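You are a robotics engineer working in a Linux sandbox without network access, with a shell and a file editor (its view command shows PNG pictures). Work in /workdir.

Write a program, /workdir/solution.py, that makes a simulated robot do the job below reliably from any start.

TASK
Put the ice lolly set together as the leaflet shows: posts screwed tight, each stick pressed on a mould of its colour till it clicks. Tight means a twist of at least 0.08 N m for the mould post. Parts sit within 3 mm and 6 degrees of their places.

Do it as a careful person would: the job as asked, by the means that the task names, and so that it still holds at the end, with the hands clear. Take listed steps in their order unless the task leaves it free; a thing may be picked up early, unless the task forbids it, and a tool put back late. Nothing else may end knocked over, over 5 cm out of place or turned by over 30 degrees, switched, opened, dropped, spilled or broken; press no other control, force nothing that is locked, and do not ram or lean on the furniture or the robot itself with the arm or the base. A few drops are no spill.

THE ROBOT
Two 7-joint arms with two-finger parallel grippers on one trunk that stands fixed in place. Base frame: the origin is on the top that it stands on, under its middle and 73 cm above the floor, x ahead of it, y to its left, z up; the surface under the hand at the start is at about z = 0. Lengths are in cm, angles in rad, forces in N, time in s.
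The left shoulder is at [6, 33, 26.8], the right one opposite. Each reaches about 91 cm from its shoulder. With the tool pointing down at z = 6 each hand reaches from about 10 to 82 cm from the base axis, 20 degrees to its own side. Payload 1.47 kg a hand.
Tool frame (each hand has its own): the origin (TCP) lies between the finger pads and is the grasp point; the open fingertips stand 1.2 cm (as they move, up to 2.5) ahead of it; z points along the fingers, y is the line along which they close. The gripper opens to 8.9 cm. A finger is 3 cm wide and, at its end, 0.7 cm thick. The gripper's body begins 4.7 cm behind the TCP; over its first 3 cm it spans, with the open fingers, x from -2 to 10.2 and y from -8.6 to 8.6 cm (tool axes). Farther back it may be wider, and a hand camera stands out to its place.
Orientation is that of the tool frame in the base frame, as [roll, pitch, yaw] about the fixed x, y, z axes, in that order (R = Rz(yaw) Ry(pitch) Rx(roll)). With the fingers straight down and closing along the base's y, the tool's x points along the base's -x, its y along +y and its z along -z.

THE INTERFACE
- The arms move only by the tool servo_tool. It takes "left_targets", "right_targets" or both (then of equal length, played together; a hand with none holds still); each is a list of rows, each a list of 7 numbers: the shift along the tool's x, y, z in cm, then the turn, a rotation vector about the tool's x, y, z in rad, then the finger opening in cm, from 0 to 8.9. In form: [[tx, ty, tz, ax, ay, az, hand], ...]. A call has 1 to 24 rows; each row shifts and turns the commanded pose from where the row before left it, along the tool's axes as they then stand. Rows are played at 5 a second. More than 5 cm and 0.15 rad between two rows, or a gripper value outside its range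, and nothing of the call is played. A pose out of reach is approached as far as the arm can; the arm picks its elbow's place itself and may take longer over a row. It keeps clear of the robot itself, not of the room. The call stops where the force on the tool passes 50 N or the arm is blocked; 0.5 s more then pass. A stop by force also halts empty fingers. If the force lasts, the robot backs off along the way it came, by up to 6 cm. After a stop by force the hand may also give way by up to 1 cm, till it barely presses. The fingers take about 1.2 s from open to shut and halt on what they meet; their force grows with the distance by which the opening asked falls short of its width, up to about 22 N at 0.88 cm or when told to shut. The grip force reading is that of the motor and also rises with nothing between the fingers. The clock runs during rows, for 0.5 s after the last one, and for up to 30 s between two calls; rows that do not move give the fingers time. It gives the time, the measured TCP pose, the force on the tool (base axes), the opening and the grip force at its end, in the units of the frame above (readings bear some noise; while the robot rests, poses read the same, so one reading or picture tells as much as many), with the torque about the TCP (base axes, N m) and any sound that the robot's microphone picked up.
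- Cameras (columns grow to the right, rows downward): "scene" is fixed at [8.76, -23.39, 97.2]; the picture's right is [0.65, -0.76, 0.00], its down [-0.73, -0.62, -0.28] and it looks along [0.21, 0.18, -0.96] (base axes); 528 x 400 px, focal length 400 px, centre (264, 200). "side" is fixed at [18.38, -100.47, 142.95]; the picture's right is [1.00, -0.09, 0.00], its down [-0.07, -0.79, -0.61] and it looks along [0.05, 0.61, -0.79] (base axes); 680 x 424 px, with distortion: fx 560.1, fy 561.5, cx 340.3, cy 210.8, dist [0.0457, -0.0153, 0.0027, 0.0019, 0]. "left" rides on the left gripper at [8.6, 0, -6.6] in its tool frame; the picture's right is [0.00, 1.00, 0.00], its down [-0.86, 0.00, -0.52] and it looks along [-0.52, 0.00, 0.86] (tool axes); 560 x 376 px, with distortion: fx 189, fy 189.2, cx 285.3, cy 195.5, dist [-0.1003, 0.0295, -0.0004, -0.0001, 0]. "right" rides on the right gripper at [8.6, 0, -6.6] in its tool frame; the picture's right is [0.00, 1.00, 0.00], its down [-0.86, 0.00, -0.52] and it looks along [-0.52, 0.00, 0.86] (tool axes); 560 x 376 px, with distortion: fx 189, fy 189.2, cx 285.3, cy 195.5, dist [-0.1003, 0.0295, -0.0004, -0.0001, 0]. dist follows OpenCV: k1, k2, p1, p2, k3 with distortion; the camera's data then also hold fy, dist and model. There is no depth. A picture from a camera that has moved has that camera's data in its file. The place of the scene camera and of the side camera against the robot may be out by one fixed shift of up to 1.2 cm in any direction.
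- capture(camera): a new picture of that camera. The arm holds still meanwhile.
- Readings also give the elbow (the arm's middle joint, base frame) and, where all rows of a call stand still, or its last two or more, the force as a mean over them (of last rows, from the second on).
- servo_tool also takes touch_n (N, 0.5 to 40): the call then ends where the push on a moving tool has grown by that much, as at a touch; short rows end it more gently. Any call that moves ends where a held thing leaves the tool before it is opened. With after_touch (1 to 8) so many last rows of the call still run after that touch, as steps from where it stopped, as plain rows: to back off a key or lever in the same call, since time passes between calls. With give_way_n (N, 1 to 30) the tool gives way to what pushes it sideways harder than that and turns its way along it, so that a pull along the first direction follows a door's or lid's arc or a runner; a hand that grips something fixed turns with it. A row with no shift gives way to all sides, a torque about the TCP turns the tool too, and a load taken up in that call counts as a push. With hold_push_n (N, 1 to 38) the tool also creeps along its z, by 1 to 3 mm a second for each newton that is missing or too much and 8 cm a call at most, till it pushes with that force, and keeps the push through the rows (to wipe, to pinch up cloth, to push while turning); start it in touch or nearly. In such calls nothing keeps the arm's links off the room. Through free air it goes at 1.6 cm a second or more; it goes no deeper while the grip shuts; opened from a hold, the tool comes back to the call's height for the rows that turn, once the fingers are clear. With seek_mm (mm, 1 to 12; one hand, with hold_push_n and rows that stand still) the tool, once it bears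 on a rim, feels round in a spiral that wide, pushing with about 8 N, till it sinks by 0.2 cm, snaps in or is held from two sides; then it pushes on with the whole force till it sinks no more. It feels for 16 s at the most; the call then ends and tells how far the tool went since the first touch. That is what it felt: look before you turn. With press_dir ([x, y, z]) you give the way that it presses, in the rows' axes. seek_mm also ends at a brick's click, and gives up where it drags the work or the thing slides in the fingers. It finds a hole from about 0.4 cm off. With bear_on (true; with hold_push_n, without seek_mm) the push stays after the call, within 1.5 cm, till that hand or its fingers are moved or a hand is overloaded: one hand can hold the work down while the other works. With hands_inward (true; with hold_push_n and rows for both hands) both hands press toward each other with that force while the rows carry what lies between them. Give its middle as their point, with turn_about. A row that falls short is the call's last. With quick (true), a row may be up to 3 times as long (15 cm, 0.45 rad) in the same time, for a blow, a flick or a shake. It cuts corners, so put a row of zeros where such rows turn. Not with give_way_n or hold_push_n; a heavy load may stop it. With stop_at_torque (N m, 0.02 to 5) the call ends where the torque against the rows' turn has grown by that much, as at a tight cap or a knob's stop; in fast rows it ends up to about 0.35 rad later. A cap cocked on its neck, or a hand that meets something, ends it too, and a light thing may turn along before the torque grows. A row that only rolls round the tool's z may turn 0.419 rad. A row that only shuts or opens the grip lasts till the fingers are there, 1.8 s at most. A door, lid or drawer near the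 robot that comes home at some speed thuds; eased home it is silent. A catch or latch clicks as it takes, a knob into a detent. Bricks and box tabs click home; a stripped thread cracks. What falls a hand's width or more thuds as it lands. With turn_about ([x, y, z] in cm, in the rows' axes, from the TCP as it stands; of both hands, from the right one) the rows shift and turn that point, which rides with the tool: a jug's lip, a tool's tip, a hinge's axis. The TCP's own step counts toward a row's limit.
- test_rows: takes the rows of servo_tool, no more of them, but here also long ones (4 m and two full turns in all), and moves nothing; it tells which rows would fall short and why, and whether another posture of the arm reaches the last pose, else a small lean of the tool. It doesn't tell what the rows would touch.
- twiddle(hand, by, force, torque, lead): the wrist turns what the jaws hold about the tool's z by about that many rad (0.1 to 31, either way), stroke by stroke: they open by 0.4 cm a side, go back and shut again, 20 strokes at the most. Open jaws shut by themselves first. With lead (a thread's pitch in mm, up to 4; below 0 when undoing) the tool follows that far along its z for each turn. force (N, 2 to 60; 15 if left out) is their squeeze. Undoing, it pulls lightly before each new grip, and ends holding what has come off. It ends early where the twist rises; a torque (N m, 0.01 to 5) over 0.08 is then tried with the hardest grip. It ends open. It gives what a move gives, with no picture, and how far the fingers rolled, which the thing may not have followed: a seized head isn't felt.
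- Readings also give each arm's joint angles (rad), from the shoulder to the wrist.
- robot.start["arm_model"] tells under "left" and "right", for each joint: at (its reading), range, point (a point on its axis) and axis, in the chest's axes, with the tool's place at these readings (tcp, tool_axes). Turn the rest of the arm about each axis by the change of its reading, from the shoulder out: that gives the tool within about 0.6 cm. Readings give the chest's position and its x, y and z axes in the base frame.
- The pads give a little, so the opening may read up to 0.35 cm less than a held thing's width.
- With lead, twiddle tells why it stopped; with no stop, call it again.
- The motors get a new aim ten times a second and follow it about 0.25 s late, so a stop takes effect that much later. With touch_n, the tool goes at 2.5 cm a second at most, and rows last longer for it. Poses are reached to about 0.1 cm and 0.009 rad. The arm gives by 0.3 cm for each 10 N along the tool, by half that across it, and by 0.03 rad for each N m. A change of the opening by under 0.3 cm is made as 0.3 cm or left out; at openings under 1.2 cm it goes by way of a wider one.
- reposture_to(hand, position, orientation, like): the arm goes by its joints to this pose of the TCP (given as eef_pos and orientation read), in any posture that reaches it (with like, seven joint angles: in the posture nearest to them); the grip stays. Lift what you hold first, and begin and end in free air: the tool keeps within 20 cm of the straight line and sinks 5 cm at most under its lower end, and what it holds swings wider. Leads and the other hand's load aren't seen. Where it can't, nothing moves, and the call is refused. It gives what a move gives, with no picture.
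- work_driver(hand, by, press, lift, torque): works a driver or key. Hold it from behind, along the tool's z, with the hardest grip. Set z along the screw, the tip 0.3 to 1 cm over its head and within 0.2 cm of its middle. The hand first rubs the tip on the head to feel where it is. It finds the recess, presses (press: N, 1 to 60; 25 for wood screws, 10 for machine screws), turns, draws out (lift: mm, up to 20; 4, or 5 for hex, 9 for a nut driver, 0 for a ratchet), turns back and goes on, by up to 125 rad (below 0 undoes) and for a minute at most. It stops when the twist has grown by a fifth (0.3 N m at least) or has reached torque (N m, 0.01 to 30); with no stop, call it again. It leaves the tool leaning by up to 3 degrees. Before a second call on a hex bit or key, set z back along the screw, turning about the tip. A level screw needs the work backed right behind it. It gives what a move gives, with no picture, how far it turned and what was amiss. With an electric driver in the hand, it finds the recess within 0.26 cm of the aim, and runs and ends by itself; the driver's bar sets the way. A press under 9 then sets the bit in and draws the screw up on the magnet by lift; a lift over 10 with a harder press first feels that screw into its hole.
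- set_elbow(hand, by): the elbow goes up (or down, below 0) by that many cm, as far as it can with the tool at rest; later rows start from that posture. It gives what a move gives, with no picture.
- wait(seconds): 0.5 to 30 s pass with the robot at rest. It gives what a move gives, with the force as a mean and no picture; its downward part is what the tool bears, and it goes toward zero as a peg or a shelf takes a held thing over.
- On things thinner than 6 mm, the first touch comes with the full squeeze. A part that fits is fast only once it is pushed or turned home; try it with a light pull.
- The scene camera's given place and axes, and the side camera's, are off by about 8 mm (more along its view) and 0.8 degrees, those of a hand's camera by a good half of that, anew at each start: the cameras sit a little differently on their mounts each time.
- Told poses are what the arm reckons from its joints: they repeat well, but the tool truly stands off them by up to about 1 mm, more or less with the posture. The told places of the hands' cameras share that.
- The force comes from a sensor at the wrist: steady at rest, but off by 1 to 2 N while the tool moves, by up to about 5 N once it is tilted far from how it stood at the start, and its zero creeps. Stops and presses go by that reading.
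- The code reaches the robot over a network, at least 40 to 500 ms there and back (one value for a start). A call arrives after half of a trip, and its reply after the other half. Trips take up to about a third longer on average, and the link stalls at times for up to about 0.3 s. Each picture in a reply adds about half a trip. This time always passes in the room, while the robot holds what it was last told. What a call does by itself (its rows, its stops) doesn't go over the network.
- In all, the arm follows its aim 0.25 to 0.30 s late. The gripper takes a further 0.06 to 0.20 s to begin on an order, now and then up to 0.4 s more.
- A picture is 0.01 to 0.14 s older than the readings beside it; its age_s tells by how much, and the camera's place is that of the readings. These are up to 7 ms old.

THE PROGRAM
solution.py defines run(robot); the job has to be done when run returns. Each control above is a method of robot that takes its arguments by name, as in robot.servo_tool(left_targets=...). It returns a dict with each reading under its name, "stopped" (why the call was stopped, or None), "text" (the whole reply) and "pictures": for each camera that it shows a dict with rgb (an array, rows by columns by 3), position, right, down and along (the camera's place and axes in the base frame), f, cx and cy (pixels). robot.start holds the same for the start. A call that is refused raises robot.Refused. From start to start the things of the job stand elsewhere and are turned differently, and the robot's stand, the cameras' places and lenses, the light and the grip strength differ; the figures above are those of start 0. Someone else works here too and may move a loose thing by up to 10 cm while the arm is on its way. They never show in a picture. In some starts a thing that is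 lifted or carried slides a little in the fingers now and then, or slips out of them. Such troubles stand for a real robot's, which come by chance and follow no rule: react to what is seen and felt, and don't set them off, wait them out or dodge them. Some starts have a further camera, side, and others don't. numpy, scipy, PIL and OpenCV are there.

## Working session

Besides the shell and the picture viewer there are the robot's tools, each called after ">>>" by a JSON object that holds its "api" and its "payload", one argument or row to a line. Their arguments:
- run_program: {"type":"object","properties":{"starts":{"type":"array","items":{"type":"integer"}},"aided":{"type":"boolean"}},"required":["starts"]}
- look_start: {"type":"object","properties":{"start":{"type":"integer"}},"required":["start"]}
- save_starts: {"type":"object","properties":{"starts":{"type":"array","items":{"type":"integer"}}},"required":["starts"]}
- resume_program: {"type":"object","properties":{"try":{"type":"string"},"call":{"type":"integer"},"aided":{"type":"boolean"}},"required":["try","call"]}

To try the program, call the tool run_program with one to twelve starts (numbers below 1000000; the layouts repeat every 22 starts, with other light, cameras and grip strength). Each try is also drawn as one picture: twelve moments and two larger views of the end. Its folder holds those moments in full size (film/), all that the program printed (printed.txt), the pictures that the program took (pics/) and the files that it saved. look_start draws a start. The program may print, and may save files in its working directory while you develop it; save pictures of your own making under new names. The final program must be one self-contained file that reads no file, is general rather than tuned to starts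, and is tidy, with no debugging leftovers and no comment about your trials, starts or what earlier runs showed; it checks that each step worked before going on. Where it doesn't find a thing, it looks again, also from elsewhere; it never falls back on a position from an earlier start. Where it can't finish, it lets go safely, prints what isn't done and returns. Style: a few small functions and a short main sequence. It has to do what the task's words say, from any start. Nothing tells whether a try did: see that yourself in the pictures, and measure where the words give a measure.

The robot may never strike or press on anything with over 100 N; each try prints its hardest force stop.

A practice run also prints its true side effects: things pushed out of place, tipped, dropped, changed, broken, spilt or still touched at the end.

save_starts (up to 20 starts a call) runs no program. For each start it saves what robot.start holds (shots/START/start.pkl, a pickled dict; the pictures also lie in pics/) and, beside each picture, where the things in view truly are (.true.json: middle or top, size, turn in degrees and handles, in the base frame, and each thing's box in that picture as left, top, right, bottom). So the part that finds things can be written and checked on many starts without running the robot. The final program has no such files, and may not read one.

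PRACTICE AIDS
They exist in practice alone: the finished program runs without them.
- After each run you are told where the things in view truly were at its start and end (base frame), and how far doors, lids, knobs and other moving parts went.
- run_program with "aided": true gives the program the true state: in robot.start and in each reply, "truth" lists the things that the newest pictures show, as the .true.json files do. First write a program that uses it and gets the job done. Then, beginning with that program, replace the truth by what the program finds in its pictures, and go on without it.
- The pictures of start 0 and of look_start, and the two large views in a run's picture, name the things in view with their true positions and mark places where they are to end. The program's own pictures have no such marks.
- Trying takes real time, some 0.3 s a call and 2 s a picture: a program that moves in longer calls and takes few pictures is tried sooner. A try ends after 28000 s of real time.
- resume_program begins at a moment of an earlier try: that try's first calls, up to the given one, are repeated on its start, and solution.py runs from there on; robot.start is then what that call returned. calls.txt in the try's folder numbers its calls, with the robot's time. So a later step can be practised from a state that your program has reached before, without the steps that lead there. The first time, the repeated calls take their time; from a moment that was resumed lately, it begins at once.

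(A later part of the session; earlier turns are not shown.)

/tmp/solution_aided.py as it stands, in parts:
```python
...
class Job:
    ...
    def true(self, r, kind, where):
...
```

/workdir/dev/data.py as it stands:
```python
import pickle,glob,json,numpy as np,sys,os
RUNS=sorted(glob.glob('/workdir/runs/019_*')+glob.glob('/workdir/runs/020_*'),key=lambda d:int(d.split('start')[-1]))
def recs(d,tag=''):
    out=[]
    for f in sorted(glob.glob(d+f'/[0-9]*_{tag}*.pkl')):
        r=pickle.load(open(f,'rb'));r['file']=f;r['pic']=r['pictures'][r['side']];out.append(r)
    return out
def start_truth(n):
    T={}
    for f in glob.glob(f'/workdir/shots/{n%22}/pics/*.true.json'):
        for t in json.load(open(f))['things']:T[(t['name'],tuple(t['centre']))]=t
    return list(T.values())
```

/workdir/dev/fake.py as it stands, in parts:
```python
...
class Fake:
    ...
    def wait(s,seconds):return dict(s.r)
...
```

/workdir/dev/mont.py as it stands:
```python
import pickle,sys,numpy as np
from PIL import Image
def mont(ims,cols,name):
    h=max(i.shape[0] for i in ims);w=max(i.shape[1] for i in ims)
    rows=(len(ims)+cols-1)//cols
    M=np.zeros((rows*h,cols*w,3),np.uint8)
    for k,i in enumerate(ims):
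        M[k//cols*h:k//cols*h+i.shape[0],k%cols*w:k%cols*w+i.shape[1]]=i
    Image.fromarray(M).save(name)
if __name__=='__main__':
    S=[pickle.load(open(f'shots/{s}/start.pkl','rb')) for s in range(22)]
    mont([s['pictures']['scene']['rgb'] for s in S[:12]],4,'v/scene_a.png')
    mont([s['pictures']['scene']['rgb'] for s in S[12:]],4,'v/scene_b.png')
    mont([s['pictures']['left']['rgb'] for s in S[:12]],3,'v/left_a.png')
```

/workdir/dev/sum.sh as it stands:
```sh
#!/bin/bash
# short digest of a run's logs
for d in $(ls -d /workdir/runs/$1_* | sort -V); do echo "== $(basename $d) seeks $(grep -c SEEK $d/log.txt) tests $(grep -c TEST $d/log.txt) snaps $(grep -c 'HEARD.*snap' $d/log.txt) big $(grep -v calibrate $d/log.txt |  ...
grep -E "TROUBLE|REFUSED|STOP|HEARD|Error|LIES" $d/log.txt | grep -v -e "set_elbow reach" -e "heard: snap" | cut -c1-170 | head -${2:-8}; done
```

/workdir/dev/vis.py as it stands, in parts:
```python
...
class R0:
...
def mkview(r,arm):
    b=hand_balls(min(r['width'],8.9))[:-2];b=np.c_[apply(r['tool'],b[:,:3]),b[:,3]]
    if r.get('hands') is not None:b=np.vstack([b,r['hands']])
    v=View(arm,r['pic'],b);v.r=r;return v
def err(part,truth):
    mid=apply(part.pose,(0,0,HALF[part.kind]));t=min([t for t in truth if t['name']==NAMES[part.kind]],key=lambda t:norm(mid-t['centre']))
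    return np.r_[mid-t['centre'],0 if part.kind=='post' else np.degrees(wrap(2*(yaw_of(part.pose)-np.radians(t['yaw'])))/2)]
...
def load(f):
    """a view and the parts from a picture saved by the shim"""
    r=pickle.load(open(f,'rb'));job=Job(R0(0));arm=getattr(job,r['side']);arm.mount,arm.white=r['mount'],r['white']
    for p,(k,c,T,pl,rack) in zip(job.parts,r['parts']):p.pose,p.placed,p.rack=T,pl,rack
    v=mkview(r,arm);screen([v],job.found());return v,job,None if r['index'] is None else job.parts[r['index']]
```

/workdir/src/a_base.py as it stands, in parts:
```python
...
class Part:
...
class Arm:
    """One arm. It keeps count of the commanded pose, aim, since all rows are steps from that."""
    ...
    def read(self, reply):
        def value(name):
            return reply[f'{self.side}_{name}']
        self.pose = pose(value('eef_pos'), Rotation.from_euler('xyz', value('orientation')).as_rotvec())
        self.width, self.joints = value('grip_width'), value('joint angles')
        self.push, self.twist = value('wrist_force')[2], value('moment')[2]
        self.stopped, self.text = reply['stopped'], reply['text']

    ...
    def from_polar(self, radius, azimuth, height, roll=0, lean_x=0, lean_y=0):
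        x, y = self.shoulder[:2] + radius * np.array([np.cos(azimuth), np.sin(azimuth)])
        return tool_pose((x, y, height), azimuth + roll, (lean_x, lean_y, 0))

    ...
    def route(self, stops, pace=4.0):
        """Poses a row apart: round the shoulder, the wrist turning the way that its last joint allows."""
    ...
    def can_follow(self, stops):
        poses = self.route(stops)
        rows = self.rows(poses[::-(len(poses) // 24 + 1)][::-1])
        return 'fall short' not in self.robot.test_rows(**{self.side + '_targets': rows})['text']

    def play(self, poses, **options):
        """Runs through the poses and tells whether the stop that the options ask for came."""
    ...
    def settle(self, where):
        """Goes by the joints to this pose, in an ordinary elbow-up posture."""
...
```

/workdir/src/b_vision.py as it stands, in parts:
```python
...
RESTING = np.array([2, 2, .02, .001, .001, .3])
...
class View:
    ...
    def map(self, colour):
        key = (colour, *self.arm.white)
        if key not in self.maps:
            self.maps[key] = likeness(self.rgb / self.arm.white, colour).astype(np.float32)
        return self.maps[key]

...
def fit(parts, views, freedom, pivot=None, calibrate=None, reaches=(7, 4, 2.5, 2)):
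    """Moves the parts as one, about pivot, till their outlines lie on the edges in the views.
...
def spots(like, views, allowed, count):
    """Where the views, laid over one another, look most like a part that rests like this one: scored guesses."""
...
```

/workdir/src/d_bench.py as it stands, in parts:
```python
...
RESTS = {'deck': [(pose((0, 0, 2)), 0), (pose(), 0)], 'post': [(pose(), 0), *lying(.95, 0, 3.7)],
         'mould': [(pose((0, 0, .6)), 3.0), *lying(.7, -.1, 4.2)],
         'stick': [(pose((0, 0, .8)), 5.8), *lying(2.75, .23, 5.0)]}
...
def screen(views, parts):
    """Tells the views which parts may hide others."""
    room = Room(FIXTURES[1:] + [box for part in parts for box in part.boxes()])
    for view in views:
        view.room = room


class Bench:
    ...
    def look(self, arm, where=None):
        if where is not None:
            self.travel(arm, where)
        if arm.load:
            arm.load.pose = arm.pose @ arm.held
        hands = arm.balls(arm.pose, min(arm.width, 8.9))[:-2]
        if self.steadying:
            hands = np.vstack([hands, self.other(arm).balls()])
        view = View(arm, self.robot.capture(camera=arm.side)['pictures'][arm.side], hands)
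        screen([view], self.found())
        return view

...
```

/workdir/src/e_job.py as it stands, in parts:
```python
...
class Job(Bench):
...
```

```bash
cd /workdir; dev/sum.sh 027 6
```

```text
== 027_start24 seeks 2 tests 1 snaps 6 big 4 screwed 18.88,18.89 END 593.0 cpu 15.49 []
== 027_start29 seeks 2 tests 0 snaps 6 big 3 screwed 19.08,18.79 END 754.7 cpu 30.02 []
   STOP 94.2 servo_tool reach
   TROUBLE 94.2 the right arm was halted: out of reach ['look', 'travel', 'move', 'play']
   STOP 97.3 servo_tool reach
   TROUBLE 97.3 the right arm was halted: out of reach ['bring', 'line_up', 'move', 'play']
   STOP 99.0 servo_tool reach
   TROUBLE 99.0 the right arm was halted: out of reach ['bring', 'line_up', 'move', 'play']
== 027_start30 seeks 1 tests 0 snaps 0 big 0 screwed 18.88 END 203.1 cpu 4.92 ['white deck', 'orange mould', 'orange mould', 'yel
   STOP 166.4 servo_tool reach
   TROUBLE 166.4 the left arm was halted: out of reach ['finish', 'let_go', 'move', 'play']
   STOP 168.7 servo_tool reach
   TROUBLE 168.7 the left arm was halted: out of reach ['finish', 'let_go', 'move', 'play']
   STOP 174.9 servo_tool reach
   TROUBLE 174.9 the left arm was halted: out of reach ['withdraw', 'let_go', 'move', 'play']
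== 027_start32 seeks 1 tests 0 snaps 6 big 0 screwed 18.88,18.8 END 577.4 cpu 15.2 []
== 027_start33 seeks 2 tests 1 snaps 6 big 3 screwed 18.93,18.89 END 802.7 cpu 17.14 []
   TROUBLE 63.1 the deck is not found ['run', 'attempt', 'survey', 'calibrate']
== 027_start34 seeks 1 tests 29 snaps 0 big 0 screwed 18.87 END 328.4 cpu 27.34 ['white deck', 'orange mould', 'orange mould', 'ye
   TROUBLE 176.1 no hand can take the grey post to its place ['bring', 'take', 'approach', 'plan']
   TROUBLE 218.2 no hand can take the grey post to its place ['bring', 'take', 'approach', 'plan']
   TROUBLE 265.2 no hand can take the grey post to its place ['bring', 'take', 'approach', 'plan']
   TROUBLE 313.9 no hand can take the grey post to its place ['bring', 'take', 'approach', 'plan']
   TROUBLE 313.9 no hand can take the grey post to its place ['_run_code', '<module>', 'run', 'attempt']
== 027_start35 seeks 0 tests 38 snaps 0 big 0 screwed 18.86 END 354.6 cpu 9.57 ['white deck', 'orange mould', 'orange mould', 'yel
   STOP 209.4 servo_tool reach
   TROUBLE 209.4 the right arm was halted: out of reach ['mount', 'bring', 'seek', 'play']
   TROUBLE 261.8 a white deck is not found ['attempt', 'survey', 'find_all', 'find']
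   TROUBLE 304.2 a white deck is not found ['attempt', 'survey', 'find_all', 'find']
   TROUBLE 346.9 a white deck is not found ['attempt', 'survey', 'find_all', 'find']
   TROUBLE 346.9 a white deck is not found ['_run_code', '<module>', 'run', 'attempt']
== 027_start38 seeks 0 tests 0 snaps 0 big 1 screwed 18.82 END 202.4 cpu 4.41 ['white deck', 'orange mould', 'orange mould', 'yel
   STOP 163.8 servo_tool reach
   TROUBLE 163.8 the left arm was halted: out of reach ['finish', 'let_go', 'move', 'play']
   STOP 166.1 servo_tool reach
   TROUBLE 166.1 the left arm was halted: out of reach ['finish', 'let_go', 'move', 'play']
   STOP 173.1 servo_tool reach
   TROUBLE 173.1 the left arm was halted: out of reach ['withdraw', 'let_go', 'move', 'play']
== 027_start39 seeks 2 tests 0 snaps 6 big 2 screwed 18.89,18.88 END 777.9 cpu 17.2 []
   TROUBLE 61.1 the deck is not found ['run', 'attempt', 'survey', 'calibrate']
== 027_start42 seeks 2 tests 12 snaps 0 big 1 screwed 18.87,18.88 END 484.3 cpu 25.41 ['orange mould', 'orange mould', 'yellow mould', '
   TROUBLE 302.0 no hand can take the yellow mould to its place ['bring', 'take', 'approach', 'plan']
   TROUBLE 357.8 no hand can take the yellow mould to its place ['bring', 'take', 'approach', 'plan']
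   TROUBLE 411.1 no hand can take the yellow mould to its place ['bring', 'take', 'approach', 'plan']
   TROUBLE 474.5 no hand can take the yellow mould to its place ['bring', 'take', 'approach', 'plan']
   TROUBLE 474.5 no hand can take the yellow mould to its place ['_run_code', '<module>', 'run', 'attempt']
```

```bash
cd /workdir; f(){ grep -v "^      [a-z]* " runs/027_start$1/log.txt | grep -v "fit [tra]" | cut -c1-$3 | awk '{k=substr($0,1,14); if($1=="TEST"){n++; if(n>'$4')next} else n=0; print}' | sed -n "$2p"; }; echo 35; f 35 7,24 250 2; echo 34;  f 34 7,22 330 3; echo 30; f 30 7,18 150 2; echo 29; f 29 7,28 150 2; echo 42; f 42 24,36 330 3; grep -h "fit calib" runs/027_start33/log.txt runs/027_start39/log.txt
```

```text
35
survey 66.8 cpu 4.23 pic 12
t 66.8 post
    reposture_to left [-0.883, -0.326, -0.054, 1.991, -0.019, 1.475, 0.518]
   TEST right hand would fall short: row 20 (row 20: joint 2, 4 at its end (1 is at the shoulder); short by 1.3 cm and 0.0 rad; another posture of the arm reaches the l
   TEST right hand would fall short: row 20 (row 20: joint 2, 4 at its end (1 is at the shoulder); short by 1.3 cm and 0.0 rad; another posture of the arm reaches the l
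  plan grey post left 1.9 [51.63, -0.72, 6.5, 1.54, 0.0, 0.0] [49.78, -1.2, 7.31, 1.55, -0.0, 0.0]
   gripped 1.88
   lower 2.4 True [0.2, -0.07, 0.42] 0.5
   screwed 18.86
t 165.2 post
    reposture_to left [-0.915, -0.328, -0.026, 1.995, -0.012, 1.475, -1.304]
  plan grey post right 1.9 [41.13, -0.2, 6.5, 1.19, 0.0, -0.0] [15.88, -0.0, 7.35, 1.44, -0.0, -0.0]
   gripped 1.88
   lower 2.4 True [0.08, -0.11, 0.97] -0.3
   STOP 209.4 servo_tool reach
   TROUBLE 209.4 the right arm was halted: out of reach ['mount', 'bring', 'seek', 'play']
   lower 6.8 True [-4.55, -25.33, 2.67] -1.6
    reposture_to right [-0.906, -0.321, -0.038, 1.99, -0.009, 1.478, -1.204]
34
survey 69.0 cpu 3.88 pic 12
t 69.0 post
   TEST right hand would fall short: row 15 (row 15: joint 2, 4 at its end (1 is at the shoulder); short by 2.1 cm and 0.0 rad; another posture of the arm reaches the l
   TEST right hand would fall short: row 15 (row 15: joint 2, 4 at its end (1 is at the shoulder); short by 2.1 cm and 0.0 rad; another posture of the arm reaches the l
   TEST right hand would fall short: row 16 (row 16: joint 2, 4 at its end (1 is at the shoulder); short by 2.1 cm and 0.0 rad; another posture of the arm reaches the l
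  plan grey post right 1.9 [42.45, 0.47, 6.5, 0.21, -0.0, 0.0] [24.04, -0.4, 7.32, 0.41, -0.0, -0.0]
   gripped 1.88
   lower 2.4 True [-0.03, -0.04, 0.95] -0.3
   SEEK [0.09, -0.13, 0.42] stopped in row 4 (right hand): it sank and bears again, or is held fro
   lower 0.82 True [0.14, -0.16, 0.42] 0.6
   screwed 18.87
t 176.1 post
   TROUBLE 176.1 no hand can take the grey post to its place ['bring', 'take', 'approach', 'plan']
survey 218.2 cpu 7.02 pic 27
t 218.2 post
   TROUBLE 218.2 no hand can take the grey post to its place ['bring', 'take', 'approach', 'plan']
30
survey 70.0 cpu 4.13 pic 12
t 70.0 post
  plan grey post left 1.9 [52.82, -0.85, 6.5, 1.51, 0.0, -0.0] [59.53, -1.22, 7.31, 1.54, -0.0, -0.0]
   gripped 1.88
   lower 2.4 True [-0.08, -0.03, 0.88] -0.2
   SEEK [-0.05, -0.13, 0.4] 
   lower 0.8 True [-0.09, -0.08, 0.4] 0.3
   screwed 18.88
   STOP 166.4 servo_tool reach
   TROUBLE 166.4 the left arm was halted: out of reach ['finish', 'let_go', 'move', 'play']
    set_elbow left [0.831, 0.564, 0.49, 1.616, -0.3, 1.028, -1.173]
   STOP 167.8 set_elbow reach
29
survey 67.2 cpu 3.67 pic 12
t 67.2 post
    reposture_to left [-0.909, -0.326, -0.035, 1.991, -0.01, 1.477, 0.51]
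  plan grey post right 1.9 [41.03, 0.64, 6.51, 0.49, -0.0, 0.0] [17.5, 0.12, 7.31, 0.49, 0.0, -0.0]
   gripped 1.88
   STOP 94.2 servo_tool reach
   TROUBLE 94.2 the right arm was halted: out of reach ['look', 'travel', 'move', 'play']
    set_elbow right [-0.035, -1.141, 0.232, 3.161, 0.232, 1.119, -0.646]
   STOP 95.3 set_elbow reach
   STOP 97.3 servo_tool reach
   TROUBLE 97.3 the right arm was halted: out of reach ['bring', 'line_up', 'move', 'play']
    set_elbow right [-0.169, -1.166, 0.417, 3.161, 0.426, 1.145, -0.785]
   STOP 98.2 set_elbow reach
   STOP 99.0 servo_tool reach
   TROUBLE 99.0 the right arm was halted: out of reach ['bring', 'line_up', 'move', 'play']
   lower 6.8 True [25.5, 9.36, -0.83] 0.8
survey 148.3 cpu 6.76 pic 26
t 148.3 post
  plan grey post right 1.9 [40.93, 0.64, 6.5, 0.47, 0.0, 0.0] [17.62, 0.12, 7.3, 0.49, 0.0, -0.0]
   gripped 1.88
   STOP 168.6 servo_tool reach
   TROUBLE 168.6 the right arm was halted: out of reach ['bring', 'line_up', 'move', 'play']
42
   screwed 18.88
t 279.4 deck
  plan white deck right 2.9 [48.92, 0.7, 3.47, 0.81, -0.0, -0.0] [40.17, 1.08, 8.54, -0.02, -0.0, -0.0]
   gripped 2.79
   lower 2.4 True [-0.03, -0.05, -0.05] 0.6
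t 302.0 mould
   TEST right hand would fall short: row 7, 8, 9 (row 7: the arm would meet the other arm; short by 0.4 cm and 0.017 rad; no clear posture reaches the last pose from he
   TEST right hand would fall short: row 8, 9, 10 (row 8: the arm would meet the other arm; short by 2.9 cm and 0.105 rad; no clear posture reaches the last pose from h
   TEST right hand would fall short: row 9, 10, 11 (row 9: the arm would meet the other arm; short by 2.4 cm and 0.087 rad; another posture of the arm reaches the last 
   TROUBLE 302.0 no hand can take the yellow mould to its place ['bring', 'take', 'approach', 'plan']
    reposture_to right [-0.925, -0.328, -0.021, 1.997, -0.009, 1.47, 0.026]
    reposture_to left [-0.929, -0.328, -0.017, 1.995, -0.005, 1.471, 0.719]
survey 357.8 cpu 7.03 pic 34
   fit calibrate 3 q 0.03 d 1.1 BIG [8.24, 0.8, 0.0, -12.12, 0.0]
   fit calibrate 7 q 0.05 d 1.24 BIG [7.61, 0.89, 0.0, -6.94, 0.0]
   fit calibrate 19 q 0.65 d 0.74 e [0.11, -0.01, 0.01, -0.17, 0.0]
   fit calibrate 23 q 0.69 d 0.15 e [-0.01, -0.01, 0.01, -0.47, 0.0]
   fit calibrate 23 q 0.69 d 0.9 BIG [-0.07, -0.89, 0.05, -0.58, 0.0]
   fit calibrate 27 q 0.92 d 0.96 e [0.04, 0.06, 0.05, -0.54, 0.0]
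   fit calibrate 3 q 0.24 d 0.79 BIG [5.22, 0.65, 0.0, -0.38, 0.0]
   fit calibrate 7 q 0.18 d 0.7 BIG [4.91, 0.2, 0.0, -1.69, 0.0]
   fit calibrate 19 q 0.72 d 0.78 e [0.01, 0.09, 0.02, -0.2, 0.0]
   fit calibrate 23 q 0.76 d 0.24 e [-0.07, -0.1, 0.02, -0.51, 0.0]
   fit calibrate 23 q 0.83 d 1.22 BIG [0.98, 0.44, 0.01, -0.16, 0.0]
   fit calibrate 27 q 0.96 d 1.03 e [0.09, -0.03, 0.01, -0.4, 0.0]
```

```bash
cd /workdir; cat dev/kin0.py; python - <<'E'
import pickle
st=pickle.load(open('shots/0/start.pkl','rb'));m=st['arm_model']['right']
print(m if not isinstance(m,dict) else {k:v for k,v in m.items()})
E
grep -n -B2 -A3 "seek" runs/027_start35/calls.txt | tail -8 | cut -c1-250
```

```text
import numpy as np,pickle
from scipy.spatial.transform import Rotation as Rot
class Kin:
    def __init__(s,start,side):
        m=start['arm_model'][side];s.at=np.array(m['at']);s.range=np.array(m['range'])
        s.pt=np.array(m['point'])+[0,0,26.8];s.ax=np.array(m['axis']);s.ax/=np.linalg.norm(s.ax,axis=1)[:,None]
        s.tcp=np.array(m['tcp'])+[0,0,26.8];s.R0=np.array(m['tool_axes']).T
    def fk(s,q):
        R=np.eye(3);t=np.zeros(3);P=[];A=[]
        for i in range(7):
            P.append(R@s.pt[i]+t);A.append(R@s.ax[i])
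            Ri=Rot.from_rotvec(s.ax[i]*(q[i]-s.at[i])).as_matrix()
            t=R@(s.pt[i]-Ri@s.pt[i])+t;R=R@Ri
        return R@s.tcp+t,R@s.R0,np.array(P),np.array(A)
{'at': [1.28299, -0.74997, -0.78819, 2.32024, -0.51138, 1.42401, -2.41205], 'range': [[-3.05433, 3.05433], [-2.02458, 2.05949], [-3.05433, 3.05433], [-0.05236, 3.15905], [-3.05433, 3.05433], [-1.65806, 3.10669], [-3.05433, 3.05433]], 'point': [[6.0, -33.0, 0.0], [6.0, -33.0, 0.0], [0.33, -52.15, 21.44], [4.67, -50.61, 23.97], [33.17, -30.16, 25.63], [33.17, -30.16, 25.63], [38.83, -25.1, 15.93]], 'axis': [[0.0, 0.0, 1.0], [-0.9589, 0.2839, 0.0], [-0.1935, -0.6536, 0.7317], [-0.5288, 0.6977, 0.4834], [0.7368, 0.66, -0.1466], [-0.6673, 0.7448, -0.0008], [0.0003, -0.0008, -1.0]], 'slides': [False, False, False, False, False, False, False], 'tcp': [38.84, -25.11, 0.95], 'tool_axes': [[-1.0, -0.0009, -0.0003], [-0.0009, 1.0, -0.0008], [0.0003, -0.0008, -1.0]]}
```

```bash
cd /workdir; cat > dev/w9.py <<'E'
from vis import *
ims=[]
for d in sorted(glob.glob('runs/02[67]_*'))+RUNS:
    n=int(d.split('start')[-1]);job=Job(R0(n));truth=start_truth(n)
    R=[pickle.load(open(f,'rb')) for f in sorted(glob.glob(d+'/00[0-3]_survey.pkl'))]
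    for r in R:r.setdefault('pic',r.get('pictures',{}).get(r['side']))
    V=[mkview(r,getattr(job,r['side'])) for r in R];screen(V,[])
    for arm in job.arms:arm.white[:]=1.6*np.median([np.median(v.rgb[:200]) for v in V if v.arm is arm])
    out=[]
    for sc,g in spots(Part('deck','white',*RESTS['deck'][0]),V,True,4):
        q=[]
        for a in job.arms:
            q.append(fit([g],[v for v in V if v.arm is a],RESTING))
        out.append(f"{sc:.2f}/{q[0]:.2f}/{q[1]:.2f}{'*' if norm(err(g,truth)[:2])<1.5 else ' '}")
    print(n,*out,int(job.left.white[0]),int(job.right.white[0]))
    if n in(33,39):ims+=[V[1].picture['rgb'],np.repeat((V[1].map('white')/1.65*255).astype(np.uint8)[...,None],3,2)]
mont([cv2.resize(i,None,fx=.6,fy=.6) for i in ims],4,'v/a.png')
E
python dev/w9.py
```

```text
23 0.66/0.70/0.79* 0.53/0.27/0.25  0.45/0.04/0.10  0.44/-0.03/0.02  155 145
34 0.60/0.76/0.70* 0.47/0.03/0.00  0.46/0.04/0.07  0.46/0.00/0.04  128 132
24 0.50/0.60/0.71* 0.50/-0.03/0.01  0.49/0.04/0.11  0.43/0.03/0.02  150 151
29 0.68/0.87/0.73* 0.48/0.06/0.04  0.46/0.00/0.07  0.46/0.01/0.09  139 152
30 0.66/0.77/0.67* 0.52/0.03/0.08  0.52/0.04/0.09  0.51/0.29/0.25  136 143
32 0.64/0.78/0.65* 0.55/0.02/0.00  0.54/0.09/0.10  0.51/0.09/0.00  127 121
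33 0.52/0.05/0.03  0.50/0.66/0.68* 0.42/0.03/0.03  0.42/0.05/0.02  150 160
34 0.60/0.75/0.70* 0.47/0.02/0.00  0.46/-0.00/0.03  0.46/0.03/0.09  129 132
35 0.68/0.92/0.68* 0.51/0.29/0.21  0.49/0.03/0.00  0.48/0.16/0.14  115 169
38 0.69/0.58/0.83* 0.47/0.13/0.22  0.46/0.07/0.13  0.45/0.00/0.03  141 134
39 0.66/0.27/0.23  0.61/0.79/0.72* 0.48/0.08/0.10  0.46/0.07/0.09  150 198
42 0.65/0.68/0.71* 0.47/0.02/0.03  0.46/0.04/0.07  0.44/0.22/0.22  160 165
0 0.69/0.80/0.72* 0.53/0.28/0.22  0.43/0.00/-0.01  0.43/0.05/0.09  134 148
1 0.70/0.77/0.65* 0.49/0.23/0.24  0.44/0.08/0.04  0.43/0.06/0.06  137 170
2 0.68/0.88/0.71* 0.49/0.04/0.01  0.48/0.05/0.01  0.47/0.05/0.11  138 139
3 0.69/0.81/0.82* 0.48/0.23/0.19  0.46/0.05/0.09  0.44/-0.00/0.06  137 157
4 0.61/0.79/0.73  0.45/0.28/0.23  0.44/0.05/0.09  0.43/0.04/0.03  140 171
5 0.70/0.70/0.79* 0.52/0.06/0.12  0.50/0.11/0.05  0.50/0.03/0.01  142 146
7 0.65/0.62/0.71* 0.48/0.02/0.00  0.45/-0.01/0.02  0.44/0.03/0.11  138 155
8 0.57/0.77/0.52* 0.50/0.05/0.07  0.50/0.03/0.06  0.46/0.04/0.00  117 162
10 0.66/0.75/0.68* 0.50/0.01/0.03  0.49/0.03/0.11  0.49/0.02/0.00  146 138
12 0.58/0.83/0.68* 0.47/0.07/0.08  0.46/0.02/0.07  0.45/0.02/0.04  143 140
13 0.62/0.75/0.81* 0.47/0.04/0.07  0.46/0.00/0.07  0.44/0.05/0.05  128 152
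14 0.63/0.71/0.70* 0.46/0.05/0.09  0.44/-0.03/-0.01  0.44/0.24/0.19  142 160
17 0.67/0.76/0.69* 0.63/0.27/0.14  0.46/0.08/0.09  0.44/0.08/0.03  161 186
20 0.70/0.76/0.87* 0.49/0.20/0.26  0.47/0.05/0.11  0.44/0.10/0.02  130 153
```

View /workdir/v/a.png

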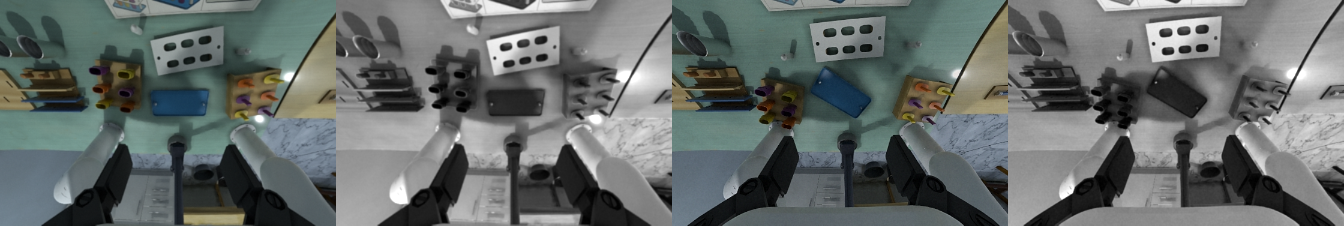

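```bash
cd /workdir; cat > dev/e13.py <<'E'

def run(robot):
    np.set_printoptions(precision=2,suppress=True)
    arm=Arm(robot,'right');arm.opening=2.9
    def go(*c):
        try:arm.play(arm.route([arm.from_polar(*c)]));return ''
        except Trouble:return 'SHORT%.1f'%norm((arm.from_polar(*c)-arm.pose)[:3,3])
    for by in (0,-2,-5,-10):
        arm.settle(arm.from_polar(38,-1.3,30,0));go(38,-1.3,18)
        if by:
            r=robot.set_elbow(hand='right',by=by);arm.read(r);arm.aim=arm.pose
        print('by',by,arm.joints)
        for r_ in (18,15.5,14):
            t=arm.can_follow([arm.from_polar(r_,-1.5,14),arm.from_polar(r_,-1.5,6.5)])
            o=[go(r_,-1.5,14),go(r_,-1.5,6.5)];j=np.array(arm.joints);e=robot.wait(seconds=.5)['right_elbow']
            o+=[go(r_,-1.5,6.5,1.2),go(r_,-1.5,6.5,-1.2),go(r_,-1.5,6.5,0)]
            print('  ',r_,t,o,j,e)
            go(r_,-1.5,14);go(30,-1.5,14)
        go(38,-1.3,30)
E
cat src/a_base.py dev/e13.py > solution.py
```

```text
(no output)
```

>>> {"api": "run_program", "payload": {
  "starts": [0],
  "aided": true
}}

```text
start 0: the program ran to its end; ended at 211 s after 123 calls; force stops 0; side effects: none; picture: runs/028_start0/film.png
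truly, at the start (base frame, cm): mould base middle [27.8, -0.9, 1.0], turned -95.0 degrees; mould deck middle [42.8, -1.5, 2.2], turned -88.0 degrees; lolly mould middle [23.6, 18.7, 4.8], turned -85.0 degrees; lolly mould middle [28.8, 28.2, 4.8], turned -85.0 degrees; lolly mould middle [22.8, 27.7, 4.8], turned -85.0 degrees; lolly mould middle [35.5, 19.7, 4.8], turned -85.0 degrees; lolly mould middle [34.8, 28.7, 4.8], turned -85.0 degrees; lolly mould middle [29.6, 19.2, 4.8], turned -85.0 degrees; mould post middle [41.3, 19.8, 3.7], turned 81.0 degrees; mould post middle [36.2, -17.5, 3.7], turned 120.0 degrees; lolly stick middle [30.4, -24.1, 5.9], turned -86.0 degrees; lolly stick middle [25.1, -33.6, 5.9], turned -86.0 degrees; lolly stick middle [31.0, -33.1, 5.9], turned -86.0 degrees; lolly stick middle [18.4, -25.0, 5.9], turned -86.0 degrees; lolly stick middle [19.1, -34.0, 5.9], turned -86.0 degrees; lolly stick middle [24.4, -24.6, 5.9], turned -86.0 degrees
truly, at the end (base frame, cm): mould base middle [27.8, -0.9, 1.0], turned -95.0 degrees; mould deck middle [42.8, -1.5, 2.2], turned -88.0 degrees; lolly mould middle [23.6, 18.7, 4.8], turned -85.0 degrees; lolly mould middle [28.8, 28.2, 4.8], turned -85.0 degrees; lolly mould middle [22.8, 27.7, 4.8], turned -85.0 degrees; lolly mould middle [35.5, 19.7, 4.8], turned -85.0 degrees; lolly mould middle [34.8, 28.7, 4.8], turned -85.0 degrees; lolly mould middle [29.6, 19.2, 4.8], turned -85.0 degrees; mould post middle [41.3, 19.8, 3.7], turned 81.0 degrees; mould post middle [36.2, -17.5, 3.7], turned 120.0 degrees; lolly stick middle [30.4, -24.1, 5.9], turned -86.0 degrees; lolly stick middle [25.1, -33.6, 5.9], turned -86.0 degrees; lolly stick middle [31.0, -33.1, 5.9], turned -86.0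 degrees; lolly stick middle [18.4, -25.0, 5.9], turned -86.0 degrees; lolly stick middle [19.1, -34.0, 5.9], turned -86.0 degrees; lolly stick middle [24.4, -24.6, 5.9], turned -86.0 degrees
by 0 [-1.234, -0.237, -0.063, 2.433, -0.021, 0.953, 0.017]
   18 True ['', '', '', '', ''] [-0.9  -1.2  -0.99  3.16 -1.    1.19  0.62] [-13.81, -15.2, 40.22]
   15.5 False ['', 'SHORT1.1', 'SHORT0.7', 'SHORT0.5', 'SHORT0.5'] [-0.67 -2.02 -1.27  3.16 -1.26  2.02  0.85] [-18.5, -20.38, 15.6]
   14 False ['', 'SHORT3.5', 'SHORT3.0', 'SHORT2.6', 'SHORT2.5'] [-0.67 -2.02 -1.04  3.16 -1.03  2.01  0.85] [-18.39, -19.51, 16.39]
by -2 [-0.304, -0.417, -0.939, 2.424, -0.391, 1.007, 0.316]
   18 True ['', '', '', '', ''] [-0.89 -1.2  -0.99  3.16 -0.99  1.19  0.62] [-14.01, -15.41, 40.1]
   15.5 False ['', 'SHORT1.1', 'SHORT0.7', 'SHORT0.5', 'SHORT0.4'] [-0.66 -2.02 -1.27  3.16 -1.26  2.02  0.86] [-18.41, -20.3, 15.5]
   14 False ['', 'SHORT3.4', 'SHORT2.9', 'SHORT2.6', 'SHORT2.4'] [-0.67 -2.02 -1.04  3.16 -1.03  2.01  0.86] [-18.49, -19.6, 16.49]
by -5 [-0.028, -0.642, -1.148, 2.398, -0.649, 1.133, 0.522]
   18 True ['', '', '', '', ''] [-0.88 -1.22 -1.01  3.16 -1.01  1.22  0.64] [-14.41, -15.4, 39.41]
   15.5 False ['', 'SHORT1.2', 'SHORT0.7', 'SHORT0.5', 'SHORT0.4'] [-0.67 -2.02 -1.27  3.16 -1.25  2.02  0.86] [-18.29, -20.11, 15.52]
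   14 False ['', 'SHORT3.4', 'SHORT3.0', 'SHORT2.6', 'SHORT2.5'] [-0.67 -2.02 -1.05  3.16 -1.04  2.01  0.86] [-18.4, -19.5, 16.51]
by -10 [0.127, -0.89, -1.211, 2.372, -0.855, 1.304, 0.681]
   18 True ['', '', '', '', ''] [-0.78 -1.38 -1.13  3.14 -1.13  1.38  0.72] [-17.62, -16.51, 34.6]
   15.5 False ['', 'SHORT1.1', 'SHORT0.5', 'SHORT0.5', 'SHORT0.4'] [-0.68 -2.02 -1.27  3.16 -1.25  2.01  0.85] [-18.29, -20.01, 15.6]
   14 False ['', 'SHORT3.4', 'SHORT2.9', 'SHORT2.6', 'SHORT2.4'] [-0.66 -2.02 -1.05  3.16 -1.04  2.01  0.86] [-18.52, -19.72, 16.48]
```

```bash
cd /workdir; python - <<'E'
import pickle,cv2,numpy as np,sys
sys.path.insert(0,'dev')
from mont import mont
ims=[]
for f in('runs/027_start29/013_line_up.pkl','runs/027_start32/014_finish.pkl'):
    r=pickle.load(open(f,'rb'));im=(255*(r['pic']['rgb']/255.)**.6).astype(np.uint8);ims.append(cv2.resize(im[:300],None,fx=1.25,fy=1.25,interpolation=cv2.INTER_CUBIC))
mont(ims,2,'v/a.png')
E
grep -h "mould base" -A12 shots/12/pics/000_scene.true.json | head -0; python -c "
import json;print([t for t in json.load(open('/workdir/shots/12/pics/000_side.true.json'))['things'] if t['name']=='mould base'])"
```

```text
[{'name': 'mould base', 'centre': [23.2, -33.7, 1.0], 'size': [23.2, 11.6, 1.9], 'yaw': -60.0, 'tilt': 0, 'foot_top_z': [0.0, 1.9], 'box': [307, 199, 351, 262]}]
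```

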